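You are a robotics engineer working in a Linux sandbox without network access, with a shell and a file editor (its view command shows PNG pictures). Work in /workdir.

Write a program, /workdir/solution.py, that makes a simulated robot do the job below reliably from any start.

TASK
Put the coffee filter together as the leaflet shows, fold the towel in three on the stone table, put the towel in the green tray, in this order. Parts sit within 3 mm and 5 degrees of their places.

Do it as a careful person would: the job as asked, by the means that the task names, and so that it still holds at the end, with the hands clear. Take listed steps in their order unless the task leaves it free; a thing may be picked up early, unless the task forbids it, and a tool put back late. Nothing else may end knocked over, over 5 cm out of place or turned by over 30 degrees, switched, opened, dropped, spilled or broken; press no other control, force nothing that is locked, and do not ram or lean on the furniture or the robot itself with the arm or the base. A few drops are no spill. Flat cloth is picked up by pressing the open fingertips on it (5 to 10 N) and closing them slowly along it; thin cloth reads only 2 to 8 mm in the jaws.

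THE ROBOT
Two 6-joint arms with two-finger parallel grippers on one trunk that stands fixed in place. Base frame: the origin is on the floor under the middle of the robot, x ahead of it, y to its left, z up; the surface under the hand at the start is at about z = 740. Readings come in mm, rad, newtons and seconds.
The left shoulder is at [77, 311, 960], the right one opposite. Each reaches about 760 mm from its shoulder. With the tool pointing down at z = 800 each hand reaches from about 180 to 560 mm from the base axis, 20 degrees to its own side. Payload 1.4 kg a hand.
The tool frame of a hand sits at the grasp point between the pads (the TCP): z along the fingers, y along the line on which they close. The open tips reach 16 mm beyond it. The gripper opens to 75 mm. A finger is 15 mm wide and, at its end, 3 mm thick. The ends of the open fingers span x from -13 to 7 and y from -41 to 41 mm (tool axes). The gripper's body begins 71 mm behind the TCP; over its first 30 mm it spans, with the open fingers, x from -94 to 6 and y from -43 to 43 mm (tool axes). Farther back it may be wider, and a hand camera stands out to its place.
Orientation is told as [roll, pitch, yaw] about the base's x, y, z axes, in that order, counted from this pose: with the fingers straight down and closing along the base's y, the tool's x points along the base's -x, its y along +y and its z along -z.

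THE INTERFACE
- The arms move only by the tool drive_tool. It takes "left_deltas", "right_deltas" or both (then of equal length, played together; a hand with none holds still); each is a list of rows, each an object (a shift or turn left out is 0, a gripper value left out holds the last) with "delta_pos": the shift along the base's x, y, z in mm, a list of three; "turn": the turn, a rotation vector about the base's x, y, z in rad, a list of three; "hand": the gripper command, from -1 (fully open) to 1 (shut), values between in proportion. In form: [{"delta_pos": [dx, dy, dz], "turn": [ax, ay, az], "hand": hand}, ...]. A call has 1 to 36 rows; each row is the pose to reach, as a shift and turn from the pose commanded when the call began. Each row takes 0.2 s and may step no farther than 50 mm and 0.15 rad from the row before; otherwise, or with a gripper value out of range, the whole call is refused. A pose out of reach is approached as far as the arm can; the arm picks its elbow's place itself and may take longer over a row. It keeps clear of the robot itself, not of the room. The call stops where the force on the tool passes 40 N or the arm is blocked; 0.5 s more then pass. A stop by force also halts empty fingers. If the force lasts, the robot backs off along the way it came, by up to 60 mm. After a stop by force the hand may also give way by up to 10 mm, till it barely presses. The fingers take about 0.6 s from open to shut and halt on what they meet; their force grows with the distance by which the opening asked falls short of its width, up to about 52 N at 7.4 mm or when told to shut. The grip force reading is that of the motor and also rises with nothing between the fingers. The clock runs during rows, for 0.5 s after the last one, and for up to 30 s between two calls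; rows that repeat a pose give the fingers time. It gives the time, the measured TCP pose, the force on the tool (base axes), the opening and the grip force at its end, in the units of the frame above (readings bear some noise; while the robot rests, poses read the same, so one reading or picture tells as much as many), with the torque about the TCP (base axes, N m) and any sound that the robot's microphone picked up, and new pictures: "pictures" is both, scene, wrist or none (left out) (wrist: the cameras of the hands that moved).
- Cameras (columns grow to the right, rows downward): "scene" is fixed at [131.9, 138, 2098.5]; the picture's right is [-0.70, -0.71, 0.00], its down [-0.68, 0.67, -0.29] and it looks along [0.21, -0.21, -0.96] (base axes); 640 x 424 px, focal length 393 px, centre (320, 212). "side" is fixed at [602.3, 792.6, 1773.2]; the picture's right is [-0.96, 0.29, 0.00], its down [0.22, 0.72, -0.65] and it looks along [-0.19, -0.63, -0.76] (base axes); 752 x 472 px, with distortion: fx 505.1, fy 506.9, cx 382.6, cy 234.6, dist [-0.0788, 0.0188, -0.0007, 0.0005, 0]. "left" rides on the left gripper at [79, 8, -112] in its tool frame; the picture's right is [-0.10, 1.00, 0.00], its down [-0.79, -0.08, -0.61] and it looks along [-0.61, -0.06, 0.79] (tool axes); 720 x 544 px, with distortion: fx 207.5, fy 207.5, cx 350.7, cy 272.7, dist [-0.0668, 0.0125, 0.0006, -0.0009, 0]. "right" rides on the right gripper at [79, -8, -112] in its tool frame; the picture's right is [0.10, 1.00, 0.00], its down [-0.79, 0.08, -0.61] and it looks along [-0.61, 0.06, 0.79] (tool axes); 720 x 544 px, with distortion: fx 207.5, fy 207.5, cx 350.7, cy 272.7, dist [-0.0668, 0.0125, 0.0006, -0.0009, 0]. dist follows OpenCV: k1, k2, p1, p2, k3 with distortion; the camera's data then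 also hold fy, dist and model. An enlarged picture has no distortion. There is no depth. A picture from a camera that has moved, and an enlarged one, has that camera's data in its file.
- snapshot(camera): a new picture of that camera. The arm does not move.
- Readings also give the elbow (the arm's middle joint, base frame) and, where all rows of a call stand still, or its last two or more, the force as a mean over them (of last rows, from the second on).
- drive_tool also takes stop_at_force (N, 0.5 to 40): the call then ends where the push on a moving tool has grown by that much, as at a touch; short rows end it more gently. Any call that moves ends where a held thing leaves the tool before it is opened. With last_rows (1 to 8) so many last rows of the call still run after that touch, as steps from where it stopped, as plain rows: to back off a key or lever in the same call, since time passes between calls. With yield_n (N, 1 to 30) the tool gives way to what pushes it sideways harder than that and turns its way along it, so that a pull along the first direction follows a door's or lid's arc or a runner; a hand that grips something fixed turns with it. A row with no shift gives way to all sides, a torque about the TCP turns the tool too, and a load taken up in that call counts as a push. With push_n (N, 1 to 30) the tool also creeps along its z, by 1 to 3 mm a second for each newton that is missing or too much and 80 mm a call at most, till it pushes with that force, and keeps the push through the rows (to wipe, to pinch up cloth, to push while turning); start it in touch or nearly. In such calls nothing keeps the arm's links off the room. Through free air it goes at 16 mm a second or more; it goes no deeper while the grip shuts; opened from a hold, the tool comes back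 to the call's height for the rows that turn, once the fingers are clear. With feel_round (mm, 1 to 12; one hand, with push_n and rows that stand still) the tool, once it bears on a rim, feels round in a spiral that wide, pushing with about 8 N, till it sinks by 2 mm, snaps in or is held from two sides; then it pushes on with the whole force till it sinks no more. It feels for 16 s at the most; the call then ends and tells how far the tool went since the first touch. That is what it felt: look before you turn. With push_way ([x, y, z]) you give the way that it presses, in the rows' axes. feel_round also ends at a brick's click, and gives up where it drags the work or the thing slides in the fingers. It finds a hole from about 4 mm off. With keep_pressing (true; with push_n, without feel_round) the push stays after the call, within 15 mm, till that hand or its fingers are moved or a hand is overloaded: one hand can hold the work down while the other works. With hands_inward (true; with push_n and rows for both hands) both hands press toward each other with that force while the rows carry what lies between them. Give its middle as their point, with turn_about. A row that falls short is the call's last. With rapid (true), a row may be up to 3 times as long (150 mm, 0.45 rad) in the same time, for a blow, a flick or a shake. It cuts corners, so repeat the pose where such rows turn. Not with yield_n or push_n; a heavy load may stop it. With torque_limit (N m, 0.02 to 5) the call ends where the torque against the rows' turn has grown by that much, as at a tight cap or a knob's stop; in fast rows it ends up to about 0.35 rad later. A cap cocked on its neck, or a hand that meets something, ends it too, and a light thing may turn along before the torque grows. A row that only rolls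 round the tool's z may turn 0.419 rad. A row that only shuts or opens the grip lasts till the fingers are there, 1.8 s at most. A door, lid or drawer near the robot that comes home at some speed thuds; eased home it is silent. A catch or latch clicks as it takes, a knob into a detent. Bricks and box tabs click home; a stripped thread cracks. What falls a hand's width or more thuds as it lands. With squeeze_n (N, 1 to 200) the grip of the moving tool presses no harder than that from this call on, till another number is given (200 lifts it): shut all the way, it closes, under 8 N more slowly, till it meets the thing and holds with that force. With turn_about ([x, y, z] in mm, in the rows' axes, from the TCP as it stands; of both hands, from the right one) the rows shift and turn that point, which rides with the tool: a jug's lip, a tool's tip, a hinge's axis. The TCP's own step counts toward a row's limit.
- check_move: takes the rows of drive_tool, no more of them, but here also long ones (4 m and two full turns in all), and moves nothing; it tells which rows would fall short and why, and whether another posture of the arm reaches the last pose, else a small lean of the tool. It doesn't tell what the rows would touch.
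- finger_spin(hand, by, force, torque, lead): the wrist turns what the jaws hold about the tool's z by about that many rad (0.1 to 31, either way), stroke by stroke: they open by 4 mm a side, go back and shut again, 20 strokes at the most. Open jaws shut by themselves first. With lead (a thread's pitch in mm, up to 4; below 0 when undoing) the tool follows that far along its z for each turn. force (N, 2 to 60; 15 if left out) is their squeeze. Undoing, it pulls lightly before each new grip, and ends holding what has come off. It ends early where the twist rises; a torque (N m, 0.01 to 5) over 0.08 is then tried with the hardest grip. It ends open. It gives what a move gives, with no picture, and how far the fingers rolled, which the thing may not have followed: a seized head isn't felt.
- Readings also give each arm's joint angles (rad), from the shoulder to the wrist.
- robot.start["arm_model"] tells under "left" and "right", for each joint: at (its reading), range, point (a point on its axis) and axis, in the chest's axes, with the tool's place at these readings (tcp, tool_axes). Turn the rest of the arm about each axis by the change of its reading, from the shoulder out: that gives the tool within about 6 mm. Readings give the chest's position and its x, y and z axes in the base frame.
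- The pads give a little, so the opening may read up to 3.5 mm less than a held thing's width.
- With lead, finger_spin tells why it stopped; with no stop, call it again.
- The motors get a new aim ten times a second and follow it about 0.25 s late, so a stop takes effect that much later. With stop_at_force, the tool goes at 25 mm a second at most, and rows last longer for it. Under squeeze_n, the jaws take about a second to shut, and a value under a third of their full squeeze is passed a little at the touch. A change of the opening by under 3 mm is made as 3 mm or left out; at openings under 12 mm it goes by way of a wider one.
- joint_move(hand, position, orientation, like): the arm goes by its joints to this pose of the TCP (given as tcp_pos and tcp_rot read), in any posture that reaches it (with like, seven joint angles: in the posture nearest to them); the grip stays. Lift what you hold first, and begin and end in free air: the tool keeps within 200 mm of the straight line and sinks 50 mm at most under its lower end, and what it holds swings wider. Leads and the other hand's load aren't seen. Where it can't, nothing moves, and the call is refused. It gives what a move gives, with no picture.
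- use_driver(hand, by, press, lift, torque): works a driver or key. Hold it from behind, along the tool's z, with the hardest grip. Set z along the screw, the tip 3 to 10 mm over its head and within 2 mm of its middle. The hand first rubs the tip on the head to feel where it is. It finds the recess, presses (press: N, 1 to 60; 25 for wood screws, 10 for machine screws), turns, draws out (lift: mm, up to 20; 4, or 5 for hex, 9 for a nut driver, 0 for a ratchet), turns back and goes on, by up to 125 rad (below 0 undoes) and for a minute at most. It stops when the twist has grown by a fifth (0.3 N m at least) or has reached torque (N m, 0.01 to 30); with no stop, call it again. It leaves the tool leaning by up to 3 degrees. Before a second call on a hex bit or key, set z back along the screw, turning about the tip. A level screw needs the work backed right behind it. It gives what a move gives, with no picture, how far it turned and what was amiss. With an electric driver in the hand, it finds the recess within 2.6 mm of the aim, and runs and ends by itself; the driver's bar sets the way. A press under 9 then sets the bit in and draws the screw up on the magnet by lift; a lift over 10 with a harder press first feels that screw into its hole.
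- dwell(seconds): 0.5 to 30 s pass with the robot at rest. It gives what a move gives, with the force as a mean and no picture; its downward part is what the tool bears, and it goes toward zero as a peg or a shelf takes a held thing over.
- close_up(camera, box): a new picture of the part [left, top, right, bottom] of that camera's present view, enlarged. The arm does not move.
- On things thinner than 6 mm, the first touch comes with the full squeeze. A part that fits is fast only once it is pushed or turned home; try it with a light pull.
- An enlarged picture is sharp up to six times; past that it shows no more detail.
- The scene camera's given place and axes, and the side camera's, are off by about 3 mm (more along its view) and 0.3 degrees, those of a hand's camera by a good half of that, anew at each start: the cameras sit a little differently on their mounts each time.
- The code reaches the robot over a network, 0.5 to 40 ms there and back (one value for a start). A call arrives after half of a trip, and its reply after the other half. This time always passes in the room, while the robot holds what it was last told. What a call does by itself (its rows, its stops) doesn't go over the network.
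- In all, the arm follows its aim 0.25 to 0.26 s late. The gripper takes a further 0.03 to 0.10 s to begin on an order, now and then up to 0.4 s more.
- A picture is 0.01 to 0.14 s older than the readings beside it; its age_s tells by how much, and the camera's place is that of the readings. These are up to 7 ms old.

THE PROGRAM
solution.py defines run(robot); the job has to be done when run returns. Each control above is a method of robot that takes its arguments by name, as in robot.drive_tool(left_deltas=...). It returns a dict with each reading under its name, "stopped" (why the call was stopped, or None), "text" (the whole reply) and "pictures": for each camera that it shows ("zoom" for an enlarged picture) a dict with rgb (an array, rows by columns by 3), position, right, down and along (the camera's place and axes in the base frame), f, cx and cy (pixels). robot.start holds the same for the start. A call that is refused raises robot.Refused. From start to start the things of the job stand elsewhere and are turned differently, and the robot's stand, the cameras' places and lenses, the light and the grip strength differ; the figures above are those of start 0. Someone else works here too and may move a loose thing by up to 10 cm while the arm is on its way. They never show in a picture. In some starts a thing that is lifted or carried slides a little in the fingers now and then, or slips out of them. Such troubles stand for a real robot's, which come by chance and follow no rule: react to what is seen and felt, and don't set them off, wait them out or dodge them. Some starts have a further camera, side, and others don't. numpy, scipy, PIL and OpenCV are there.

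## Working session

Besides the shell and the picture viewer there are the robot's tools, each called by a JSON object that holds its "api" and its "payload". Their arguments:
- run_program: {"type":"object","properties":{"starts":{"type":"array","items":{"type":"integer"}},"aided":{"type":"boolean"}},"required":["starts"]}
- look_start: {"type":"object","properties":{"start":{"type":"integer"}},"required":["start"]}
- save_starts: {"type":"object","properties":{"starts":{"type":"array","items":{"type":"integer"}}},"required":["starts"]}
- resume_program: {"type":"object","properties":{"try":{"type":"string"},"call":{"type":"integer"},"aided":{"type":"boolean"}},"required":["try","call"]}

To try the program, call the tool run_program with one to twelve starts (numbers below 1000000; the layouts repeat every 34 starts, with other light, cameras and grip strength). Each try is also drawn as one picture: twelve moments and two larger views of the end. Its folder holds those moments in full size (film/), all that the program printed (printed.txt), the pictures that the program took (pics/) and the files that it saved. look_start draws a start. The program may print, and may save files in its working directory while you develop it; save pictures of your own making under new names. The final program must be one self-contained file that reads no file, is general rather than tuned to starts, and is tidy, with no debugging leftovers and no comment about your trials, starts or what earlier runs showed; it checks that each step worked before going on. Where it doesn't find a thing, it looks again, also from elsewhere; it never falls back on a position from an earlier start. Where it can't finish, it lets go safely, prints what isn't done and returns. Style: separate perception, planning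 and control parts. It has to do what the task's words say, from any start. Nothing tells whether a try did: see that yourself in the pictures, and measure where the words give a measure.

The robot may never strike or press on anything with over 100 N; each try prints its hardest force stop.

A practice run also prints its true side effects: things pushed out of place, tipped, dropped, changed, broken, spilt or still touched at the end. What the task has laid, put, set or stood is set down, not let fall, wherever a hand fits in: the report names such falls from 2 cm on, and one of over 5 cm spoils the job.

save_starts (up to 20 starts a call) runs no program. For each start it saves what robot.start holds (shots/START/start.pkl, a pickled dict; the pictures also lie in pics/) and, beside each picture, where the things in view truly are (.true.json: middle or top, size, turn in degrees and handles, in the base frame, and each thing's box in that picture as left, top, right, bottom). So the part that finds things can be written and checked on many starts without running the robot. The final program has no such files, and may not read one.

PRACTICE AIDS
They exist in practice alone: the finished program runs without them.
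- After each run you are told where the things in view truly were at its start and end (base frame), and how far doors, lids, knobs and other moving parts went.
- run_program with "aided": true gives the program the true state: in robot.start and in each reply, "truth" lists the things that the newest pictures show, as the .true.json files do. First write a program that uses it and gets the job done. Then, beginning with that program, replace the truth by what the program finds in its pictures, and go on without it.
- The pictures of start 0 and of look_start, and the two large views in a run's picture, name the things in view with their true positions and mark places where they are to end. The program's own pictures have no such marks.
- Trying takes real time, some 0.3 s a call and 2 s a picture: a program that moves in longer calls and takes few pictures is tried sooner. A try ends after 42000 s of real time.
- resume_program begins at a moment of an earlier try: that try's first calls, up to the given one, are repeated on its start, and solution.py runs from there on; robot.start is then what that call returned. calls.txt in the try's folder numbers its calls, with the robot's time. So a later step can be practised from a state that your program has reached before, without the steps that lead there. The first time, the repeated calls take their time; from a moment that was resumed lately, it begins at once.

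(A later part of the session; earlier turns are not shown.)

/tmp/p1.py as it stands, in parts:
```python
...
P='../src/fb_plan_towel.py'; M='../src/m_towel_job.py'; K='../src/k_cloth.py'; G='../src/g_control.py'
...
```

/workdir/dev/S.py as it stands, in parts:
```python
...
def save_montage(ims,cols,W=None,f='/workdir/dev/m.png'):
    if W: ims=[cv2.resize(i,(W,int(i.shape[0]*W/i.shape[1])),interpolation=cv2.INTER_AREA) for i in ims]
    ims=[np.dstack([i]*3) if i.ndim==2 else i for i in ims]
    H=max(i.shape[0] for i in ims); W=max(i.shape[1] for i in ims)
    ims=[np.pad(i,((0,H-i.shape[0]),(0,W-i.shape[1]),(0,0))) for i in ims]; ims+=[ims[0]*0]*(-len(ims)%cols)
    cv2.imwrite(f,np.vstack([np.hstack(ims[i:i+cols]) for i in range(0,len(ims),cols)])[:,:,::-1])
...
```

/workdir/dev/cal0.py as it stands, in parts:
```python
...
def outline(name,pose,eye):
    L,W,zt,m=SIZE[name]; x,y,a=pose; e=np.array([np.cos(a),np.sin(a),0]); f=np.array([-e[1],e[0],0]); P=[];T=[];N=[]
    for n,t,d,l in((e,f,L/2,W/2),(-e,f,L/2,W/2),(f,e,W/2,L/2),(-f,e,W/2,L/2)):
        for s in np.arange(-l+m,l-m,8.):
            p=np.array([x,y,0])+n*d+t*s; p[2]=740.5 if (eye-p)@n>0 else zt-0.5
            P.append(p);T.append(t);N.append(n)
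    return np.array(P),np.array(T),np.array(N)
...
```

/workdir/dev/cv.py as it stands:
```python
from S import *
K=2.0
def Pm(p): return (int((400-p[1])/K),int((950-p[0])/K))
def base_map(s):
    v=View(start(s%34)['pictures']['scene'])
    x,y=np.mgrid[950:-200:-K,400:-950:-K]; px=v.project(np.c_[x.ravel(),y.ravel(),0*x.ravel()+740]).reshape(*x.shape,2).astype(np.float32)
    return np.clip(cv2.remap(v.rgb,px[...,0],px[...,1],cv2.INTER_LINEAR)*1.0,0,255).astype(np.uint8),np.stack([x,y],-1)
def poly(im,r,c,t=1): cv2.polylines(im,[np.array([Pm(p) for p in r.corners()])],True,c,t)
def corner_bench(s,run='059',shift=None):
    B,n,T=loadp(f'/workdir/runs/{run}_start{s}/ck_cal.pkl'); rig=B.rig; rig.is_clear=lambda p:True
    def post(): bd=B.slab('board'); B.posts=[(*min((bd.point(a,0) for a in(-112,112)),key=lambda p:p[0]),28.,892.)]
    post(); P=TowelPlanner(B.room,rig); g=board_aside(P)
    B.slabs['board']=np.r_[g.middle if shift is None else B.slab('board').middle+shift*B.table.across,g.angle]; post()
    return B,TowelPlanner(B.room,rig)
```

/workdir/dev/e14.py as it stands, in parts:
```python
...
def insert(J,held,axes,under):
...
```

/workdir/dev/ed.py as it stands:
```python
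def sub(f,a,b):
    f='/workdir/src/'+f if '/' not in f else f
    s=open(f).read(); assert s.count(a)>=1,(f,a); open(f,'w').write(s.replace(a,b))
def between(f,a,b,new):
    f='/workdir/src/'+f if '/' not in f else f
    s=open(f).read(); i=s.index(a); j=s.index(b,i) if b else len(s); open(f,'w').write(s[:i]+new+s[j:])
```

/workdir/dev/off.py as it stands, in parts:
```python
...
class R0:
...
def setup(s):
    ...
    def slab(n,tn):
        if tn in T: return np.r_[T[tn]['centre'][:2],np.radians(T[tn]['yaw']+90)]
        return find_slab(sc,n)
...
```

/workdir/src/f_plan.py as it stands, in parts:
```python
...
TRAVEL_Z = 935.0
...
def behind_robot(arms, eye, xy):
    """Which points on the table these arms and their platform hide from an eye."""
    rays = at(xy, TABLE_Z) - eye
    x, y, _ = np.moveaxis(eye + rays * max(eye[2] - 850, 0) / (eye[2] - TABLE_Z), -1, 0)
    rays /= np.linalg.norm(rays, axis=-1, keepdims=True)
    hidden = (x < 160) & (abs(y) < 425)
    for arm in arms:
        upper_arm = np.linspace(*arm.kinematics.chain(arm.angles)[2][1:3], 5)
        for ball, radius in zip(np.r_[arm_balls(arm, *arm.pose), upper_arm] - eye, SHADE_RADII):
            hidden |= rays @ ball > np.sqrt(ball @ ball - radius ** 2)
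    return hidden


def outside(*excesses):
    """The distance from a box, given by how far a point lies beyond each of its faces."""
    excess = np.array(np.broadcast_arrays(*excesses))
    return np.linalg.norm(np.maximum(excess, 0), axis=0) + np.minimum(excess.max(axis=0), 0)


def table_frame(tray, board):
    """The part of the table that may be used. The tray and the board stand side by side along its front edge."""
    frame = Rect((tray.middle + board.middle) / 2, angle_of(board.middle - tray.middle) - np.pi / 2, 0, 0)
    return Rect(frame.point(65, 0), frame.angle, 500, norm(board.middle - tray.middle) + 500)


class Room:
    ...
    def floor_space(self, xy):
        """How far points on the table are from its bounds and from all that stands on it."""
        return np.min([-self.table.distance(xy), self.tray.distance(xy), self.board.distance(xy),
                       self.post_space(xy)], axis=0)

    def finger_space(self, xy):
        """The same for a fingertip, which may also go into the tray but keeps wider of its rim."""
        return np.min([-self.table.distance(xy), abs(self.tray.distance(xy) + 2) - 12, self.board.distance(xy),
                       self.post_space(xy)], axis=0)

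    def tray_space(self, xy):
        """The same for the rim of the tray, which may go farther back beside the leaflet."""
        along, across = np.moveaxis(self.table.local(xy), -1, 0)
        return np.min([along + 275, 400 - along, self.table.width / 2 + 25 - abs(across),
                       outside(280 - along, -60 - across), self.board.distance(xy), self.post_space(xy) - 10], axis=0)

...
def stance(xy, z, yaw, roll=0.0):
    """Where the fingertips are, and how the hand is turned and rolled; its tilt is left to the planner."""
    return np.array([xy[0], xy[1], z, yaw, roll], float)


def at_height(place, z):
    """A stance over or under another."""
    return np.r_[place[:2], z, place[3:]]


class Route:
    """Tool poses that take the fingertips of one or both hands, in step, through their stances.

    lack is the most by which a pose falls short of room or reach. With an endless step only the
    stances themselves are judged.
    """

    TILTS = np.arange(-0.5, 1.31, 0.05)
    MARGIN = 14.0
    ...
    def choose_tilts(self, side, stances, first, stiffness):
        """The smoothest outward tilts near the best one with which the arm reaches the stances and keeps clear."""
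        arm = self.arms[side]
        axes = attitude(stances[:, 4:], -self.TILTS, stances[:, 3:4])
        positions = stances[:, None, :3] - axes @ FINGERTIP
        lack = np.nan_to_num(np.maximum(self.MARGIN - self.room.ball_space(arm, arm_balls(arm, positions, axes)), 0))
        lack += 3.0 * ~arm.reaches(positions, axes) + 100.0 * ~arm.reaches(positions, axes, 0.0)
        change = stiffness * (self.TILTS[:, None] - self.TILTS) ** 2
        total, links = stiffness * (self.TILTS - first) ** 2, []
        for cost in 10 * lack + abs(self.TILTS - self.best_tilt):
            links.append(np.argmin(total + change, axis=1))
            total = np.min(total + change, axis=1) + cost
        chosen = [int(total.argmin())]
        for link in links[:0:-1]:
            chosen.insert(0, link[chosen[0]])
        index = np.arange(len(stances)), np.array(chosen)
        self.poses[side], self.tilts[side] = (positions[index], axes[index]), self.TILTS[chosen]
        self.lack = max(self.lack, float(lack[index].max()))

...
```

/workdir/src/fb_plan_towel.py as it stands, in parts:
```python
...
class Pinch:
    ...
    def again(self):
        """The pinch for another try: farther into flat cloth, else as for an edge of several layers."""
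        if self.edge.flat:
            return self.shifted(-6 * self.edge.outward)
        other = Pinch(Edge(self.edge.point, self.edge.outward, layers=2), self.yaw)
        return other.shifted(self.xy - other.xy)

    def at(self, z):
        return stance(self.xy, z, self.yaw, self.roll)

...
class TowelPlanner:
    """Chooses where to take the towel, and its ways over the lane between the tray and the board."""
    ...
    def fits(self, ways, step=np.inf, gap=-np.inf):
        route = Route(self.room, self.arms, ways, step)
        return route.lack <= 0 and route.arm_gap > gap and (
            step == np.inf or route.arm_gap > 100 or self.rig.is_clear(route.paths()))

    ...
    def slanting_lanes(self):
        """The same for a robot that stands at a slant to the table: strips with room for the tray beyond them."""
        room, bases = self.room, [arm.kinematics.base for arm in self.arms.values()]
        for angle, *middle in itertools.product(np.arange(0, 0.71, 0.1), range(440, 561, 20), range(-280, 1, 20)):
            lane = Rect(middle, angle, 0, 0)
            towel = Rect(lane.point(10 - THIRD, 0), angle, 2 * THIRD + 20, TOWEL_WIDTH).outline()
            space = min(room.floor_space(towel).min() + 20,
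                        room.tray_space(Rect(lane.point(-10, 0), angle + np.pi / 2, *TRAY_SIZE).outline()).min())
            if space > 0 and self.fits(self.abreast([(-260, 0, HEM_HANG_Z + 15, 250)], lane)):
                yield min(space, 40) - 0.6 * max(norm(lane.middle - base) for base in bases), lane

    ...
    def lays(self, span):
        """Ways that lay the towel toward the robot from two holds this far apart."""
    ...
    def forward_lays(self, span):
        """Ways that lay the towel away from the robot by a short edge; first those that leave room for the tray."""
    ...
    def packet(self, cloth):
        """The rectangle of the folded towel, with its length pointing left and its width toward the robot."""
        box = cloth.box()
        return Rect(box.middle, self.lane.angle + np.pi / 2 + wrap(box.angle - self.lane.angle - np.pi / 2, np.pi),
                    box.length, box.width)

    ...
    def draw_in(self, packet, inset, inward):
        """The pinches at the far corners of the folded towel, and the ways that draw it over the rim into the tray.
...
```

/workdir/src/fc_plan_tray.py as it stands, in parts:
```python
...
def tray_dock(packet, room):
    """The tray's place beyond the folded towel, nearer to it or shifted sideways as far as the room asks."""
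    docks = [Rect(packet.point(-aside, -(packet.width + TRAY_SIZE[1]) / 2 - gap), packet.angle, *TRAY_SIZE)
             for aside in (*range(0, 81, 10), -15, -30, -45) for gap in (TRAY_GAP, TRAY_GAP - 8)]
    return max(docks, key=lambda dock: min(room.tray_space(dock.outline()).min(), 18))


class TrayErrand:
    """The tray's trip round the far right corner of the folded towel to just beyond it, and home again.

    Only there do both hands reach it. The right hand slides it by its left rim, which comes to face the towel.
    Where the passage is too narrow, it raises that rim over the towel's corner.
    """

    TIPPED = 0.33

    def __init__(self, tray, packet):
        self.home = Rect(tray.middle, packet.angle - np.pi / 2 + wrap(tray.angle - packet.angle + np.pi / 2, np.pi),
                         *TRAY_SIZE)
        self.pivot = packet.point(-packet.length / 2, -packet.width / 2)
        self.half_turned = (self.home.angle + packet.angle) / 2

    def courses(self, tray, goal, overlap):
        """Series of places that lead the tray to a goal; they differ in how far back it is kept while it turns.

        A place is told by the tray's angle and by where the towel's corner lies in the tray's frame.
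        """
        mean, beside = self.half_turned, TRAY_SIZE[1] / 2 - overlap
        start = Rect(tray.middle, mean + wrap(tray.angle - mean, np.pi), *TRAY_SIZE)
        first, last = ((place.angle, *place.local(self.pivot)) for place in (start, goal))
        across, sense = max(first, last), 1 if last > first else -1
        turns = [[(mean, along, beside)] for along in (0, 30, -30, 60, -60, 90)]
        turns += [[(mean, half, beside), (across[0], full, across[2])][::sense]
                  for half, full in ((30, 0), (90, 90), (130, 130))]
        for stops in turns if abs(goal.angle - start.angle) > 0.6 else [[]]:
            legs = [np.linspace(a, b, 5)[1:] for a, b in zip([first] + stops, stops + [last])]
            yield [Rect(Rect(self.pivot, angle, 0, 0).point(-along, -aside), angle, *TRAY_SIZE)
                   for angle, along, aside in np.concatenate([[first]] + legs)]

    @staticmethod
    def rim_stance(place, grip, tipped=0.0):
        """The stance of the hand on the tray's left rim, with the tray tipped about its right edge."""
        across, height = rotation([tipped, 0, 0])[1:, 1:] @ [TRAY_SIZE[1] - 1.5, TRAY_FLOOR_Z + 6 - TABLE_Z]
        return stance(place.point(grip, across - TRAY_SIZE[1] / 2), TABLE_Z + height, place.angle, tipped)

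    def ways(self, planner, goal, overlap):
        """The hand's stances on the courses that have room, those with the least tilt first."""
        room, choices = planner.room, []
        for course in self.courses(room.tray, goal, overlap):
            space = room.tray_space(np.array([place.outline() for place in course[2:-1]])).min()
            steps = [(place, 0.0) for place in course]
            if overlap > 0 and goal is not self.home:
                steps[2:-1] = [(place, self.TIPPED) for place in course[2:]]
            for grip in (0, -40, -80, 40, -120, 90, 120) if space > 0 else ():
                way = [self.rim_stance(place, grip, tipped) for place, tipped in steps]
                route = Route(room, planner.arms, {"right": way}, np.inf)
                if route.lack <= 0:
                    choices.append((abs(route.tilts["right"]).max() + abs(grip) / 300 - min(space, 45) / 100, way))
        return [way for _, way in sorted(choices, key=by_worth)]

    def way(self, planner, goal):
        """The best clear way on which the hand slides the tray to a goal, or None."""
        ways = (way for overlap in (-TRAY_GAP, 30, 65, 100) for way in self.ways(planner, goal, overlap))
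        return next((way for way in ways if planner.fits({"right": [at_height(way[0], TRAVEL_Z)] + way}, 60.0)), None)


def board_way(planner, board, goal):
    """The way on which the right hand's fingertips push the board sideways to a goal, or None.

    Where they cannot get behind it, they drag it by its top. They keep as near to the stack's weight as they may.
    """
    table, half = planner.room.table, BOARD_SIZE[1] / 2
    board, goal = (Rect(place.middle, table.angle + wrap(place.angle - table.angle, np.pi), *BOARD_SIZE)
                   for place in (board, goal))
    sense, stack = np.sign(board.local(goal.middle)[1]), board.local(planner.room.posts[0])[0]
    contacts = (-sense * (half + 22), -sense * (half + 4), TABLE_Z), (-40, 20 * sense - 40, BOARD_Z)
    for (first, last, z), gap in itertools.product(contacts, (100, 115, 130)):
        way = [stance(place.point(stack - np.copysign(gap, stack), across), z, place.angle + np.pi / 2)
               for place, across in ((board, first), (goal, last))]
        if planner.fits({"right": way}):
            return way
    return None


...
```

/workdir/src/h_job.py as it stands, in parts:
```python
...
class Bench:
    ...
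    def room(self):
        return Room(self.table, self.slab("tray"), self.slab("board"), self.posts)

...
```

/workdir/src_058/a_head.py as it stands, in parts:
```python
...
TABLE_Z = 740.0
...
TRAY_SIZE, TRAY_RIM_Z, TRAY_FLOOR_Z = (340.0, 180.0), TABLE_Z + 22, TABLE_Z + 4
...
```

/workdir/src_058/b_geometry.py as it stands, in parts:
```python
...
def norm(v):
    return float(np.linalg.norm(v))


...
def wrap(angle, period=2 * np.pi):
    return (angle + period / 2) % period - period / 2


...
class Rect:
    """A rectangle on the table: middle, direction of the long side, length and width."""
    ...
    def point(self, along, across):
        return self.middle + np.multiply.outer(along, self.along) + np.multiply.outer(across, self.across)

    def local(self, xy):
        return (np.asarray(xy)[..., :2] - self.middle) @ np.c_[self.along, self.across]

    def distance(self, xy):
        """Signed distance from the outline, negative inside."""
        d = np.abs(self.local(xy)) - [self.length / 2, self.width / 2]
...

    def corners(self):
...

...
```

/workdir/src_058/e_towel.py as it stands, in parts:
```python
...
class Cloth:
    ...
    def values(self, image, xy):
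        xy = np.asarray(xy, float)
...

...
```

{"api": "resume_program", "payload": {"try": "059_start66", "call": 48, "aided": true}}

```text
start 66: the program ran to its end; ended at 157 s after 57 calls; force stops 0; side effects: towel tray was pushed out of place; picture: runs/061_start66/film.png
truly, at the start (base frame, mm): plain filter cup middle [718.0, -186.0, 775.0], turned 18.0 degrees; pierced filter chamber middle [506.0, -131.0, 782.0], turned 25.0 degrees; filter plunger middle [444.0, -28.0, 770.0], turned 42.0 degrees; filter lid middle [596.0, -161.0, 761.0], turned 41.0 degrees; towel middle [334.0, -346.0, 768.0], its own corners [[361.0, -383.0, 741.0], [281.0, -419.0, 741.0], [308.0, -426.0, 763.0], [321.0, -259.0, 791.0]], 17% lying open; stone table top [456.0, -456.0, 740.0], turned -135.0 degrees; towel tray top [141.0, -505.0, 744.0], turned -123.0 degrees; green tray middle [141.0, -505.0, 751.0], turned -123.0 degrees; coffee filter board middle [573.0, -135.0, 744.0], turned -139.0 degrees
truly, at the end (base frame, mm): plain filter cup middle [718.0, -186.0, 775.0], turned 18.0 degrees; pierced filter chamber middle [506.0, -131.0, 782.0], turned 25.0 degrees; filter plunger middle [444.0, -28.0, 770.0], turned 42.0 degrees; filter lid middle [596.0, -161.0, 761.0], turned 41.0 degrees; towel middle [334.0, -346.0, 768.0], its own corners [[361.0, -383.0, 741.0], [281.0, -419.0, 741.0], [308.0, -426.0, 763.0], [321.0, -259.0, 791.0]], 17% lying open; stone table top [456.0, -456.0, 740.0], turned -135.0 degrees; towel tray top [325.0, -568.0, 744.0], turned -78.0 degrees; green tray middle [325.0, -568.0, 751.0], turned -78.0 degrees
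```

```bash
cd /workdir/dev; cut -c1-260 ../runs/061_start66/log.txt | head -70; python3 - <<'EOF'
from S import *
fs=sorted(glob.glob('/workdir/runs/061_start66/pics/*zoom*.png'))[-6:]; print(fs)
save_montage([cv2.imread(f)[:,:,::-1] for f in fs],3,500)
EOF
```

```text
#49 t=56/0 l[1] [173.0, 330.2, 1029.1] F[-0.5, -0.9, 1.1] op 75.1 
#50 t=59/2 r[12] [188.4, -432.0, 793.0] F[-0.4, -0.1, 1.3] op 20.4 
#51 t=60/3 r[1] [190.0, -437.3, 786.1] F[2.2, -1.5, -1.3] op 20.4 
#52 t=61/4 r[1] [185.7, -431.9, 790.7] F[0.2, 0.1, -0.3] op 20.4 
#53 t=62/5 r[3] [188.8, -432.5, 765.2] F[-1.4, -0.1, 2.0] op 20.4 {'stop_at_force': 14.0}
#54 t=64/6 r[2] [188.5, -432.4, 765.2] F[-0.3, -0.7, 6.6] op 2.6 {'squeeze_n': 200.0}
#55 t=67/14 r[13] [302.5, -474.9, 765.0] F[-2.2, -0.1, -0.8] op 2.6 
#56 t=68/17 r[5] [307.8, -476.6, 833.4] F[0.0, 0.3, -4.1] op 2.6 
LIFT 0 [ 315.1 -473.   819. ] [0.6, 0.3, -3.9] [0.21, -0.02, -0.01] 2.6 {'name': 'green tray', 'centre': [323.0, -563.0, 823.0], 'size': [180.0, 340.0, 22.0], 'yaw': -79.0, 'tilt': 1, 'foot_top_z': [808.0, 838.0]} [-0.1 -6.5 11.8] [ 0.  -5.7 11.4]
#60 t=75/27 r[16] [303.3, -475.9, 834.0] F[-2.5, 1.2, -2.1] op 2.6 
LIFT 0 [ 311.1 -472.8  820.1] 2.6 {'name': 'green tray', 'centre': [321.0, -564.0, 823.0], 'size': [180.0, 340.0, 22.0], 'yaw': -79.0, 'tilt': 1, 'foot_top_z': [809.0, 837.0]}
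#63 t=85/38 r[5] [303.4, -476.3, 763.8] F[-1.1, -0.7, -0.3] op 2.6 
#64 t=86/40 r[2] [306.4, -481.2, 763.4] F[-0.2, -1.2, 1.9] op 19.6 
#65 t=88/41 r[6] [311.1, -484.3, 951.9] F[1.3, 0.5, -0.7] op 19.6 
#66 t=89/42 r[2] [305.3, -480.1, 953.9] F[1.1, -0.6, -1.0] op 44.8 
#67 t=90/43 r[6] [178.4, -338.9, 1026.7] F[-1.4, 0.4, -1.5] op 44.8 
DOWN {'name': 'green tray', 'centre': [324.0, -565.0, 751.0], 'size': [180.0, 340.0, 22.0], 'yaw': -78.0, 'tilt': 0, 'foot_top_z': [740.0, 762.0]} [ 325.7 -563.4    0.2]
#70 t=95/47 r[12] [385.4, -458.6, 789.0] F[0.4, 0.0, 0.5] op 19.6 
#71 t=96/48 r[1] [390.8, -463.0, 785.9] F[0.8, -0.5, 0.1] op 19.6 
#72 t=96/48 r[1] [387.1, -463.9, 786.7] F[1.1, -0.4, -2.2] op 19.6 
#73 t=98/49 r[3] [387.4, -461.0, 760.5] F[0.5, 0.5, 1.8] op 19.6 {'stop_at_force': 14.0}
#74 t=99/51 r[2] [387.8, -461.3, 760.2] F[1.6, -0.9, 3.3] op 2.6 {'squeeze_n': 200.0}
#75 t=101/53 r[5] [388.7, -458.8, 831.1] F[0.5, -0.3, -4.2] op 2.6 
LIFT 90 [ 396.8 -454.6  817.5] [0.8, -0.7, -3.9] [0.22, -0.18, 0.02] 2.6 {'name': 'green tray', 'centre': [322.0, -562.0, 821.0], 'size': [180.0, 340.0, 22.0], 'yaw': -79.0, 'tilt': 1, 'foot_top_z': [807.0, 836.0]} [ 0.6 -6.  11.6] [ 0.  -5.7 12. ]
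#78 t=107/61 r[16] [386.4, -460.6, 836.0] F[-3.7, 1.7, -2.6] op 2.6 
LIFT 90 [ 394.1 -456.9  822.9] 2.6 {'name': 'green tray', 'centre': [322.0, -565.0, 825.0], 'size': [180.0, 340.0, 22.0], 'yaw': -78.0, 'tilt': 1, 'foot_top_z': [811.0, 840.0]}
#81 t=117/72 r[5] [388.3, -461.7, 762.8] F[-1.1, 0.4, -0.9] op 2.6 
#82 t=118/73 r[2] [387.0, -465.7, 762.5] F[1.0, -1.0, 0.5] op 19.6 
#83 t=120/74 r[6] [392.2, -470.2, 947.5] F[0.3, 0.5, -1.0] op 19.6 
#84 t=121/75 r[2] [384.9, -466.9, 948.7] F[-0.6, 0.4, -2.8] op 44.8 
#85 t=123/76 r[8] [178.8, -333.8, 1032.7] F[-1.4, -1.7, 1.0] op 44.8 
DOWN {'name': 'green tray', 'centre': [327.0, -567.0, 751.0], 'size': [180.0, 340.0, 22.0], 'yaw': -78.0, 'tilt': 0, 'foot_top_z': [740.0, 762.0]} [ 325.7 -563.4    0.2]
#88 t=128/80 r[13] [412.8, -455.2, 786.7] F[-0.5, 0.2, 0.5] op 19.6 
#89 t=129/80 r[1] [420.3, -457.3, 784.9] F[2.5, 0.0, -2.1] op 19.6 
#90 t=130/80 r[1] [418.4, -457.2, 789.4] F[-1.6, -0.5, -1.1] op 19.6 
#91 t=131/81 r[3] [415.8, -455.8, 763.4] F[-0.3, 0.3, 0.9] op 19.6 {'stop_at_force': 14.0}
#92 t=132/82 r[2] [416.1, -456.6, 763.0] F[0.3, -0.3, 3.6] op 2.6 {'squeeze_n': 200.0}
#93 t=134/84 r[5] [420.1, -452.0, 832.9] F[0.4, 0.6, -3.9] op 2.6 
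LIFT 120 [ 427.4 -447.6  819.3] [1.6, 0.2, -3.5] [0.23, -0.16, 0.01] 2.6 {'name': 'green tray', 'centre': [328.0, -561.0, 817.0], 'size': [180.0, 340.0, 22.0], 'yaw': -79.0, 'tilt': 2, 'foot_top_z': [803.0, 832.0]} [ 0.9 -6.5 11.8] [ 0.  -5.7 12. ]
#96 t=140/90 r[16] [415.6, -455.0, 833.0] F[-4.4, 1.8, -2.4] op 2.6 
LIFT 120 [ 423.4 -450.8  819.7] 2.6 {'name': 'green tray', 'centre': [326.0, -565.0, 818.0], 'size': [180.0, 340.0, 22.0], 'yaw': -78.0, 'tilt': 1, 'foot_top_z': [804.0, 832.0]}
#99 t=150/100 r[5] [414.3, -457.1, 763.2] F[-0.8, 1.1, 3.3] op 2.6 
#100 t=152/101 r[2] [414.3, -460.7, 762.2] F[-4.1, 2.2, 1.5] op 19.6 
#101 t=153/102 r[6] [422.1, -464.2, 950.6] F[0.5, -0.4, 0.2] op 19.6 
#102 t=154/102 r[2] [414.3, -461.1, 951.8] F[-1.1, 0.6, -1.6] op 44.4 
#103 t=156/103 r[8] [178.8, -334.1, 1028.5] F[-1.1, -1.5, 0.7] op 44.4 
DOWN {'name': 'green tray', 'centre': [325.0, -568.0, 751.0], 'size': [180.0, 340.0, 22.0], 'yaw': -78.0, 'tilt': 0, 'foot_top_z': [740.0, 762.0]} [ 325.7 -563.4    0.2]
['/workdir/runs/061_start66/pics/071_zoom.png', '/workdir/runs/061_start66/pics/076_zoom.png', '/workdir/runs/061_start66/pics/094_zoom.png', '/workdir/runs/061_start66/pics/098_zoom.png', '/workdir/runs/061_start66/pics/115_zoom.png', '/workdir/runs/061_start66/pics/120_zoom.png']
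```

View /workdir/dev/m.png

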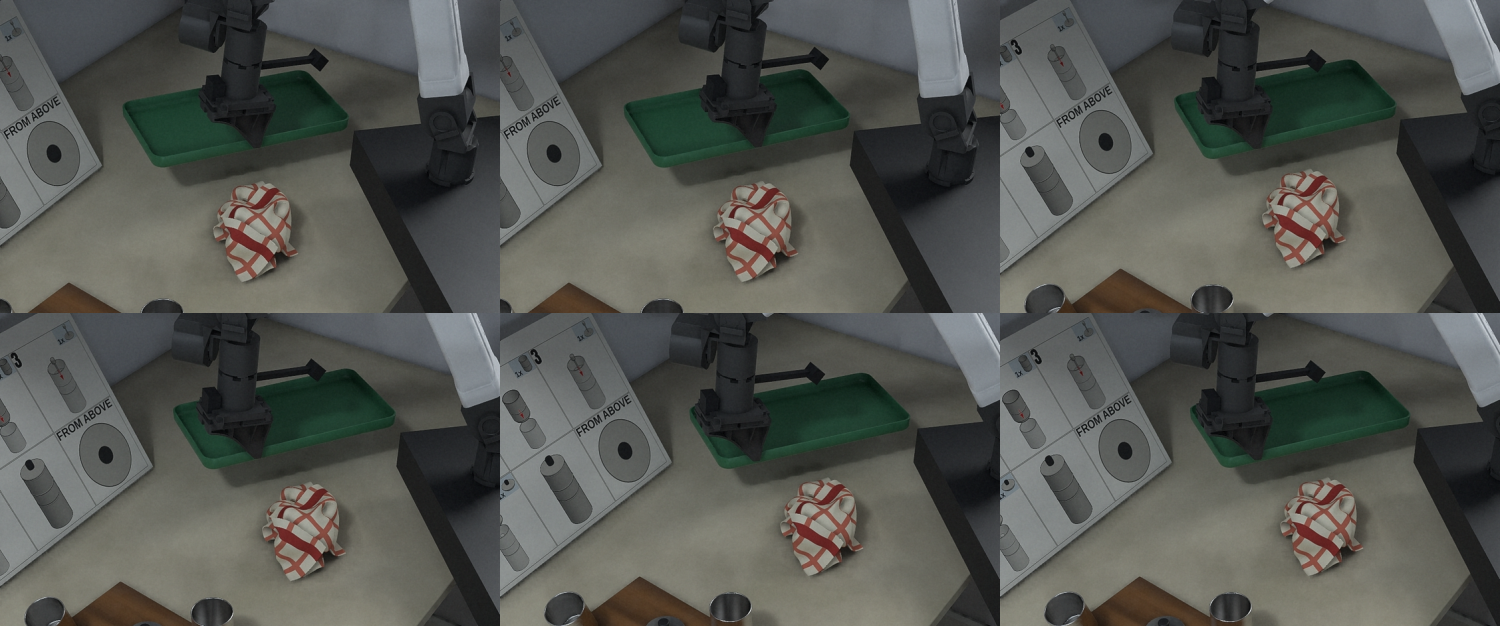

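```bash
cd /workdir/dev; grep -n "class Rect" -A48 ../src/b_geometry.py; cat t44.py t77.py off.py
```

```text
75:class Rect:
76-    """A rectangle on the table: middle, direction of the long side, length and width."""
77-
78-    def __init__(self, middle, angle, length, width):
79-        self.middle, self.angle = np.array(middle, float), float(angle)
80-        self.length, self.width = float(length), float(width)
81-        self.along, self.across = heading(angle), left_of(heading(angle))
82-
83-    def point(self, along, across):
84-        return self.middle + np.multiply.outer(along, self.along) + np.multiply.outer(across, self.across)
85-
86-    def local(self, xy):
87-        return (np.asarray(xy)[..., :2] - self.middle) @ np.c_[self.along, self.across]
88-
89-    def distance(self, xy):
90-        """Signed distance from the outline, negative inside."""
91-        d = np.abs(self.local(xy)) - [self.length / 2, self.width / 2]
92-        return np.linalg.norm(np.maximum(d, 0), axis=-1) + np.minimum(d.max(axis=-1), 0)
93-
94-    def corners(self):
95-        return np.array([self.point(a * self.length / 2, b * self.width / 2)
96-                         for a, b in ((-1, -1), (1, -1), (1, 1), (-1, 1))])
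97-
98-    def outline(self):
99-        return np.concatenate(np.linspace(self.corners(), np.roll(self.corners(), 1, 0), 8))
100-
101-
102-class View:
103-    """A picture with its camera. Pixel (0, 0) is the middle of the first pixel."""
104-
105-    def __init__(self, picture):
106-        self.rgb = np.asarray(picture["rgb"])
107-        self.position = np.array(picture["position"], float)
108-        self.axes = Rotation.from_matrix(
109-            np.array([picture["right"], picture["down"], picture["along"]], float)).as_matrix()
110-        self.focal = np.array([picture["f"], picture.get("fy", picture["f"])], float)
111-        self.centre = np.array([picture["cx"], picture["cy"]], float) - 0.5
112-        self.dist = None if picture.get("dist") is None else np.array(picture["dist"], float)
113-        self.size = np.array(self.rgb.shape[1::-1])
114-
115-    def moved(self, turn, shift):
116-        """The same picture with the camera carried along by x -> turn x + shift."""
117-        other = copy.copy(self)
118-        other.position, other.axes = turn @ self.position + shift, self.axes @ turn.T
119-        return other
120-
121-    def project(self, points):
122-        q = (np.asarray(points, float) - self.position) @ self.axes.T
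123-        xy = q[..., :2] / np.maximum(q[..., 2:], 1e-3)
from off import *
rng=np.random.default_rng(0)
for s in range(34):
    T,rig,B,sc=setup(s); rig.is_clear=lambda p:True; b=B.slab('board'); ls=np.sign(b.local(B.slab('tray').middle)[1]); B.posts=[(*b.point(60,-ls*10),32.,895.)]
    try: P=TowelPlanner(B.room,rig)
    except Failure: print(s,'no lane'); continue
    L=P.lane; home=B.slabs['tray'].copy(); out=[]
    for da,dy,dt in ((0,0,0),(30,15,.1),(30,-15,-.1),(-30,0,0)):
        B.slabs['tray']=home.copy(); P.room=B.room
        pk=Rect(L.point(max(-205,385-L.middle[0])+da,dy),L.angle+np.pi/2+dt,285,130); E=TrayErrand(B.slab('tray'),pk); d=E.dock(pk,B.room)
        w=E.way(P,d)
        try: r=Route(P.room,P.arms,{'right':w},np.inf); o='g%d t%.2f'%(round(d.local(w[-1])[0]),abs(r.tilts['right']).max())
        except TypeError: o="NOWAY"
        B.slabs['tray']=np.r_[d.middle,d.angle]; P.room=B.room; pi,ways=P.draw_in(pk,24)
        if len(pi)==2: r=Route(P.room,P.arms,{k:[pi[k].at(TABLE_Z)]+ways[k] for k in pi},np.inf); o+=' draw %d t%.2f'%(r.lack,max(abs(t).max() for t in r.tilts.values()))
        else: o+=' NOPINCH'
        if E.way(P,E.home) is None: o+=" NOBACK"
        out.append(o)
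    print('%2d'%s,' | '.join(out),flush=True)
# lanes and tail lines of all layouts (offline)
from off import *
out={}
for s in range(34):
    if s in(14,32): continue
    try: T,rig,B,sc=setup(s)
    except Exception as e: print(s,'setup',e); continue
    bd=B.slab('board'); B.posts=[(*max((bd.point(a,0) for a in(-70,70)),key=lambda p:p[0]),28.,892.)]; rig.is_clear=lambda p:True
    P=TowelPlanner(B.room,rig); tl=[P.tail_line(h) for h in SIDES]
    out[s]=np.r_[P.lane.middle,P.lane.angle*100,np.ravel(tl)].round().astype(int).tolist(); print(s,out[s],[int(B.table.distance(t[1])) for t in tl])
from S import *
class R0:
    def __init__(s,st): s.start=st
def setup(s):
    T=truth(s); st=start(s); rig=Rig(R0(st)); B=Bench(rig)
    sc=View(st['pictures']['scene'])
    def slab(n,tn):
        if tn in T: return np.r_[T[tn]['centre'][:2],np.radians(T[tn]['yaw']+90)]
        return find_slab(sc,n)
    B.slabs={'tray':slab('tray','green tray'),'board':slab('board','coffee filter board')}
    B.table=table_frame(B.slab("tray"),B.slab("board"))
    for h in SIDES: rig.arms[h].aim=B.rest_pose(h)
    posts=[(*T[n]['centre'][:2],32.,895. if 'cup' in n else 825.) for n in T if 'filter' in n and 'board' not in n]
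    B.posts=posts
    return T,rig,B,sc
```

```bash
cd /workdir/dev; cat > /tmp/p.py <<'EOF'
from ed import *
f='f_plan.py'
between(f,'''        total, links = stiffness * (self.TILTS - first) ** 2, []''','''        index = np.arange(len(stances))''','''        costs = [stiffness * (self.TILTS - first) ** 2, *(10 * lack + abs(self.TILTS - self.best_tilt))]
        chosen = cheapest_chain(costs, change)[1:]
''')
sub(f,'''class Route:''','''def cheapest_chain(costs, change):
    """The choices, one for each stage, with the least sum of their costs and of those of each change of choice."""
    total, links = costs[0], []
    for cost in costs[1:]:
        links.append(np.argmin(total + change, axis=1))
        total = np.min(total + change, axis=1) + cost
    chosen = [int(total.argmin())]
    for link in links[::-1]:
        chosen.insert(0, link[chosen[0]])
    return chosen


class Route:''')
sub(f,'''        return np.min([-self.table.distance(xy), abs(self.tray.distance(xy) + 2) - 12, self.board.distance(xy),''','''        return np.min([15 - self.table.distance(xy), abs(self.tray.distance(xy) + 2) - 12, self.board.distance(xy),''')
sub(f,'''def table_frame(''','''def platform_space(xy):
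    """How far points on the table are from being under the robot's platform."""
    return outside(xy[..., 0] - 160, abs(xy[..., 1]) - 425)


def table_frame(''')
sub(f,'''    x, y, _ = np.moveaxis(eye + rays * max(eye[2] - 850, 0) / (eye[2] - TABLE_Z), -1, 0)
    rays /= np.linalg.norm(rays, axis=-1, keepdims=True)
    hidden = (x < 160) & (abs(y) < 425)
''','''    hidden = platform_space(eye + rays * max(eye[2] - 850, 0) / (eye[2] - TABLE_Z)) < 0
    rays /= np.linalg.norm(rays, axis=-1, keepdims=True)
''')
f='fb_plan_towel.py'
sub(f,'np.arange(0, 0.71, 0.1), range(440','np.arange(0, 0.51, 0.1), range(440')
sub(f,'room.floor_space(towel).min() + 20,','2 * room.floor_space(towel).min() + 25,')
f='fc_plan_tray.py'
between(f,'class TrayErrand:','def board_way(','''class TrayErrand:
    """The tray's trip round the folded towel to just beyond it, and home again.

    Only there do both hands reach it. The right hand slides it by its left rim, which comes to face the towel.
    Where the passage is too narrow for that, it carries the tray over the towel.
    """

    DETOURS = np.mgrid[-300:301:20, -300:301:20].reshape(2, -1).T
    LIFT = 36.0

    def __init__(self, tray, packet, table):
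        self.home = Rect(tray.middle, table.angle + wrap(tray.angle - table.angle, np.pi), *TRAY_SIZE)
        self.half_turned = (self.home.angle + packet.angle) / 2

    @staticmethod
    def space(room, middles, angle, towel, carried):
        """The room round the tray at these places. If it is carried, it may be over the towel or under the platform."""
        tray = Rect((0, 0), angle, *TRAY_SIZE)
        outlines = middles[:, None] + tray.outline()
        space = room.tray_space(outlines).min(axis=1)
        if towel:
            beside = np.c_[towel.distance(outlines), tray.distance(towel.corners() - middles[:, None])].min(axis=1) - 8
            space = np.minimum(space, np.maximum(beside - 40, platform_space(outlines).min(axis=1)) if carried else beside)
        return space

    def course(self, room, goal, towel, carried):
        """Places that lead the tray to a goal by a short and roomy way while it turns evenly, and the least room."""
        start = np.r_[room.tray.middle, self.half_turned + wrap(room.tray.angle - self.half_turned, np.pi)]
        line = np.linspace(start, np.r_[goal.middle, goal.angle], 5 + int(5 * abs(goal.angle - start[2])))
        spaces = np.array([self.space(room, place[:2] + self.DETOURS, place[2], towel, carried) for place in line])
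        costs = 8.0 * np.maximum(30 - spaces, 0) ** 2
        costs[[0, -1]] = np.where(self.DETOURS.any(axis=1), np.inf, 0)
        chosen = cheapest_chain(costs, np.sum((self.DETOURS[:, None] - self.DETOURS) ** 2, axis=-1))
        return ([Rect(place[:2] + detour, place[2], *TRAY_SIZE) for place, detour in zip(line, self.DETOURS[chosen])],
                spaces[np.arange(len(line)), chosen][2:-1].min())

    def way(self, planner, goal, towel):
        """The stances of the hand that takes the tray past a towel's box, if any, with the least tilt; or None."""
        for carried in (False, True):
            course, space = self.course(planner.room, goal, towel, carried)
            steps, choices = [(place, 0.0) for place in course], []
            if carried:
                free = list(itertools.takewhile(lambda place: platform_space(place.outline()).min() > 8, course[::-1]))
                steps[len(course) - len(free) + 1:-1] = [(place, self.LIFT) for place in free[::-1]]
            for grip in (0, -40, -80, 40, -120, 80, 120) if space > 0 else ():
                way = [stance(place.point(grip, TRAY_SIZE[1] / 2 - 1.5), TRAY_FLOOR_Z + 6 + lift, place.angle)
                       for place, lift in steps]
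                route = Route(planner.room, planner.arms, {"right": way}, np.inf)
                if route.lack <= 0 and not (carried and np.ptp(route.tilts["right"]) > 0.08):
                    choices.append((abs(route.tilts["right"]).max() + abs(grip) / 300, way))
            for _, way in sorted(choices, key=by_worth):
                if planner.fits({"right": [at_height(way[0], TRAVEL_Z)] + way}, 60.0):
                    return way
        return None


''')
EOF
PYTHONPATH=.:$PYTHONPATH python3 /tmp/p.py
cat > t79.py <<'EOF'
from cv import *
import off
def check(s,B,P,verbose):
    L=P.lane; im,xy=base_map(s); room=B.room
    if verbose:
      print(s,L.middle,L.angle,P.tail_lines)
      for sp in (200,250,330,380,440):
        w=next((w for w in P.lays(sp) if P.fits(w)),None); print('  lay',sp,w and [np.r_[L.local(a),a[2]-740,a[4]*10].astype(int).tolist() for a in w['left']])
    w=next((w for w in P.forward_lays(250) if P.fits(w)),None); out=['%2d fwd %d..%d'%(s,*[round(L.local(a)[0]) for a in w['left']])]; end=L.local(w['left'][1])[0]
    im[room.tray_space(xy)<0]//=2; home=B.slabs['tray'].copy()
    for da,dy,dt in ((0,0,0),(18,10,.07),(18,-10,-.07),(-18,-10,0),(-18,10,0))[:5 if verbose else 4]:
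        B.slabs['tray']=home.copy(); P.room=room=B.room
        pk=Rect(L.point(end-250+da,dy),L.angle+np.pi/2+dt,285,130); E=TrayErrand(B.slab('tray'),pk,B.table); d=tray_dock(pk,room)
        w=E.way(P,d,pk); o='dock %d '%(room.tray_space(d.outline()).min())
        if w: r=Route(P.room,P.arms,{'right':w},np.inf); o+='g%d t%.2f %s'%(round(d.local(w[-1])[0]),abs(r.tilts['right']).max(),'UP' if w[-2][2]>w[-1][2] else '')
        else: o+="NOWAY"
        o+=' '+str([int(E.course(room,d,pk,c)[1]) for c in (0,1)])
        if da==0:
            poly(im,pk,(255,255,255),2); poly(im,room.board,(255,128,0),2); poly(im,d,(0,255,0),2)
            for p in E.course(room,d,pk,1)[0] if not w else []: poly(im,p,(255,0,0))
            g=w and d.local(w[-1])[0]
            for q in w or []: poly(im,Rect(Rect(q[:2],q[3],0,0).point(-g,-88),q[3],*TRAY_SIZE),(0,255,255) if q[2]==w[0][2] else (255,255,0)); cv2.circle(im,Pm(q),4,(255,0,0),-1)
        B.slabs['tray']=np.r_[d.middle,d.angle]; P.room=B.room; pi,ways=P.draw_in(pk,24,0)
        if len(pi)==2: r=Route(P.room,P.arms,{k:[pi[k].at(TABLE_Z)]+ways[k] for k in pi},np.inf); o+=' dr %d t%.2f'%(r.lack,max(abs(t).max() for t in r.tilts.values()))
        else: o+=' NOPINCH'
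        if E.way(P,E.home,None) is None: o+=" NOBACK"
        out.append(o)
    print(*out,sep='\n  ' if verbose else ' | ',flush=True); return im
if len(sys.argv)==1: save_montage([check(s,*corner_bench(s),1) for s in (48,66)],2)
else:
    ims=[]
    for s in range(34):
        if s in(14,32): continue
        T,rig,B,sc=off.setup(s); rig.is_clear=lambda p:True; b=B.slab('board'); B.posts=[(*max((b.point(a,0) for a in(-60,60)),key=lambda p:p[0]),28.,892.)]
        ims.append(check(s,B,TowelPlanner(B.room,rig),0))
    save_montage(ims[:8],4,420)
EOF
python3 t79.py; cp m.png m2.png; python3 t79.py all
```

```text
48 [ 500. -180.] 0.5 {'left': (array([ 506.34, -108.17]), array([ 230.8, -181. ])), 'right': (array([ 287.67, -125.07]), array([ 265.12, -409.18]))}
  lay 200 [[130, 99, 400, -8], [-278, 99, 110, -5]]
  lay 250 [[130, 125, 400, -8], [-278, 124, 110, -5]]
  lay 330 [[90, 165, 303, -6], [-253, 165, 40, -4]]
  lay 380 [[90, 219, 270, -3], [-225, 220, 40, -2]]
  lay 440 None
48 fwd -260..70
  dock 23 NOWAY [-32, 24] NOPINCH
  dock 18 NOWAY [-29, 19] dr 0 t0.65
  dock 11 NOWAY [-31, 20] NOPINCH
  dock 42 NOWAY [-31, 22] NOPINCH
  dock 37 NOWAY [-32, 21] dr 0 t0.40
66 [ 520. -180.] 0.5 {'left': None, 'right': (array([ 406.65, -139.37]), array([ 384.1 , -423.48]))}
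  lay 200 [[130, 99, 400, -8], [-278, 99, 110, -5]]
  lay 250 [[130, 125, 400, -8], [-278, 124, 110, -5]]
  lay 330 [[130, 134, 303, -7], [-253, 135, 40, -5]]
  lay 380 [[130, 160, 270, -7], [-253, 160, 40, -5]]
  lay 440 [[45, 160, 239, -6], [-253, 160, 40, -5]]
66 fwd -280..80
  dock 33 g120 t0.10 UP [0, 31] dr 0 t0.35
  dock 19 g120 t0.10 UP [-9, 21] dr 0 t0.40
  dock 23 g120 t0.10 UP [-5, 33] dr 0 t0.40
  dock 39 g40 t0.15  [1, 35] dr 0 t0.30
  dock 19 g40 t0.15  [4, 28] dr 0 t0.30
 0 fwd -260..100 | dock 59 g0 t0.10  [18, 30] dr 0 t0.55 | dock 41 g0 t0.10  [11, 33] dr 0 t0.55 | dock 42 g0 t0.10  [18, 37] dr 0 t0.70 | dock 68 g0 t0.10  [22, 27] dr 0 t0.50
 1 fwd -260..100 | dock 43 g0 t0.10  [11, 48] dr 0 t0.40 | dock 24 g0 t0.10  [6, 40] dr 0 t0.45 | dock 42 g0 t0.10  [14, 29] dr 0 t0.55 | dock 53 g0 t0.10  [22, 58] dr 0 t0.35
 2 fwd -300..60 | dock 56 g0 t0.10  [20, 48] dr 0 t0.40 | dock 38 g0 t0.10  [17, 49] dr 0 t0.40 | dock 74 g0 t0.10  [26, 51] dr 0 t0.55 | dock 65 g0 t0.10  [24, 44] dr 0 t0.35
 3 fwd -300..60 | dock 48 g0 t0.10  [24, 47] dr 0 t0.40 | dock 26 g0 t0.15  [19, 48] dr 0 t0.50 | dock 68 g0 t0.10  [22, 50] dr 0 t0.55 | dock 58 g0 t0.10  [28, 43] dr 0 t0.35
 4 fwd -300..60 | dock 65 g0 t0.10  [22, 48] dr 0 t0.45 | dock 50 g-40 t0.10  [23, 51] dr 0 t0.50 | dock 82 g0 t0.15  [22, 53] dr 0 t0.55 | dock 73 g0 t0.10  [28, 45] dr 0 t0.35
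 5 fwd -300..60 | dock 57 g0 t0.10  [28, 46] dr 0 t0.65 | dock 40 g0 t0.10  [21, 46] dr 0 t0.60 | dock 75 g0 t0.10  [26, 49] dr 0 t0.80 | dock 66 g0 t0.10  [25, 42] dr 0 t0.60
 6 fwd -300..60 | dock 62 g0 t0.20  [30, 41] dr 0 t0.45 | dock 46 g-40 t0.15  [23, 44] dr 0 t0.55 | dock 82 g0 t0.20  [25, 46] dr 0 t0.55 | dock 70 g0 t0.10  [33, 37] dr 0 t0.40
 7 fwd -300..60 | dock 62 g-80 t0.10  [27, 46] dr 0 t0.55 | dock 46 g-120 t0.15  [24, 47] dr 0 t0.70 | dock 82 g-80 t0.10  [27, 49] dr 0 t0.55 | dock 70 g-40 t0.15  [24, 43] dr 0 t0.45
 8 fwd -300..60 | dock 52 g0 t0.10  [27, 43] dr 0 t0.45 | dock 36 g0 t0.20  [19, 46] dr 0 t0.55 | dock 72 g0 t0.15  [19, 47] dr 0 t0.60 | dock 59 g0 t0.10  [27, 40] dr 0 t0.40
 9 fwd -300..60 | dock 52 g0 t0.10  [28, 41] dr 0 t0.45 | dock 32 g0 t0.15  [24, 43] dr 0 t0.50 | dock 70 g0 t0.10  [29, 46] dr 0 t0.60 | dock 61 g0 t0.10  [28, 37] dr 0 t0.40
10 fwd -280..80 | dock 41 g0 t0.10  [27, 61] dr 0 t0.50 | dock 22 g0 t0.10  [20, 44] dr 0 t0.45 | dock 60 g0 t0.10  [19, 48] dr 0 t0.65 | dock 52 g0 t0.10  [18, 60] dr 0 t0.45
11 fwd -280..80 | dock 49 g0 t0.10  [27, 48] dr 0 t0.50 | dock 31 g0 t0.10  [19, 51] dr 0 t0.50 | dock 62 g0 t0.10  [20, 52] dr 0 t0.65 | dock 58 g0 t0.10  [26, 45] dr 0 t0.45
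12 fwd -240..120 | dock 28 g0 t0.20  [14, 45] dr 0 t0.40 | dock 20 g-40 t0.15  [8, 31] dr 0 t0.55 | dock 22 g0 t0.20  [12, 22] dr 0 t0.55 | dock 38 g0 t0.10  [16, 40] dr 0 t0.35
13 fwd -300..60 | dock 110 g-40 t0.10  [29, 57] dr 0 t0.45 | dock 87 g-80 t0.10  [23, 60] dr 0 t0.60 | dock 102 g-40 t0.10  [21, 62] dr 0 t0.50 | dock 120 g0 t0.10  [31, 52] dr 0 t0.40
15 fwd -300..60 | dock 49 g0 t0.15  [25, 48] dr 0 t0.45 | dock 27 g-40 t0.15  [18, 50] dr 0 t0.55 | dock 69 g0 t0.15  [22, 53] dr 0 t0.60 | dock 58 g0 t0.10  [23, 45] dr 0 t0.40
16 fwd -300..60 | dock 58 g0 t0.10  [24, 50] dr 0 t0.60 | dock 43 g0 t0.10  [13, 52] dr 0 t0.60 | dock 78 g0 t0.10  [20, 54] dr 0 t0.75 | dock 67 g0 t0.10  [25, 47] dr 0 t0.55
17 fwd -280..80 | dock 51 g0 t0.10  [24, 51] dr 0 t0.55 | dock 33 g0 t0.10  [18, 52] dr 0 t0.55 | dock 62 g0 t0.10  [15, 54] dr 0 t0.75 | dock 61 g0 t0.10  [26, 47] dr 0 t0.55
18 fwd -240..120 | dock 30 g-40 t0.15  [8, 30] dr 0 t0.50 | dock 24 g-80 t0.15 UP [0, 37] dr 0 t0.60 | dock 20 g-40 t0.15  [11, 37] dr 0 t0.60 | dock 39 g0 t0.20  [18, 45] dr 0 t0.45
19 fwd -240..120 | dock 48 g0 t0.10  [10, 45] dr 0 t0.45 | dock 26 g0 t0.20  [3, 39] dr 0 t0.55 | dock 22 g0 t0.10  [4, 40] dr 0 t0.55 | dock 58 g0 t0.10  [19, 54] dr 0 t0.40
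20 fwd -300..60 | dock 53 g0 t0.10  [25, 51] dr 0 t0.40 | dock 38 g0 t0.15  [21, 51] dr 0 t0.50 | dock 72 g0 t0.10  [23, 54] dr 0 t0.55 | dock 62 g0 t0.10  [28, 48] dr 0 t0.35
21 fwd -300..60 | dock 27 g-80 t0.15  [26, 43] dr 0 t0.60 | dock 25 g-120 t0.10  [20, 44] dr 0 t0.70 | dock 45 g-80 t0.15  [24, 49] dr 0 t0.60 | dock 37 g-40 t0.15  [29, 42] dr 0 t0.50
22 fwd -300..60 | dock 25 g0 t0.15  [30, 47] dr 0 t0.45 | dock 25 g0 t0.20  [21, 50] dr 0 t0.55 | dock 43 g0 t0.15  [25, 54] dr 0 t0.60 | dock 35 g0 t0.10  [29, 43] dr 0 t0.40
23 fwd -240..120 | dock 38 g-40 t0.10  [7, 32] dr 0 t0.55 | dock 27 g-80 t0.15 UP [0, 24] dr 0 t0.60 | dock 20 g-40 t0.10  [7, 38] dr 0 t0.65 | dock 53 g0 t0.15  [21, 47] dr 0 t0.50
24 fwd -280..80 | dock 78 g0 t0.10  [18, 48] dr 0 t0.30 | dock 62 g0 t0.10  [12, 51] dr 0 t0.45 | dock 62 g0 t0.10  [18, 54] dr 0 t0.45 | dock 87 g0 t0.10  [23, 45] dr 0 t0.25
25 fwd -300..60 | dock 79 g0 t0.10  [30, 46] dr 0 t0.45 | dock 64 g0 t0.10  [21, 46] dr 0 t0.45 | dock 82 g0 t0.10  [25, 49] dr 0 t0.60 | dock 86 g0 t0.10  [25, 42] dr 0 t0.45
26 fwd -280..80 | dock 78 g0 t0.10  [26, 49] dr 0 t0.55 | dock 63 g0 t0.15  [19, 52] dr 0 t0.55 | dock 62 g0 t0.10  [23, 53] dr 0 t0.70 | dock 86 g0 t0.10  [23, 46] dr 0 t0.50
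27 fwd -300..60 | dock 89 g0 t0.10  [24, 45] dr 0 t0.50 | dock 75 g0 t0.10  [18, 46] dr 0 t0.55 | dock 92 g0 t0.10  [17, 49] dr 0 t0.65 | dock 93 g0 t0.10  [26, 42] dr 0 t0.45
28 fwd -300..60 | dock 112 g0 t0.10  [27, 45] dr 0 t0.40 | dock 90 g-40 t0.10  [22, 48] dr 0 t0.55 | dock 82 g0 t0.10  [24, 49] dr 0 t0.50 | dock 127 g0 t0.10  [24, 42] dr 0 t0.35
29 fwd -280..80 | dock 47 g0 t0.10  [26, 55] dr 0 t0.45 | dock 27 g0 t0.10  [19, 49] dr 0 t0.45 | dock 62 g0 t0.10  [19, 51] dr 0 t0.60 | dock 57 g0 t0.10  [23, 52] dr 0 t0.45
30 fwd -300..60 | dock 43 g0 t0.20  [28, 46] dr 0 t0.45 | dock 21 g-80 t0.10  [23, 48] dr 0 t0.60 | dock 63 g-40 t0.10  [22, 49] dr 0 t0.55 | dock 53 g0 t0.10  [25, 42] dr 0 t0.40
31 fwd -300..60 | dock 75 g0 t0.10  [26, 47] dr 0 t0.45 | dock 60 g0 t0.10  [16, 50] dr 0 t0.50 | dock 82 g0 t0.10  [23, 52] dr 0 t0.60 | dock 82 g0 t0.10  [25, 44] dr 0 t0.40
33 fwd -260..100 | dock 61 g-80 t0.10  [19, 49] dr 0 t0.55 | dock 45 g-120 t0.10  [11, 49] dr 0 t0.70 | dock 42 g-80 t0.10  [13, 39] dr 0 t0.55 | dock 69 g-40 t0.15  [20, 45] dr 0 t0.45
```

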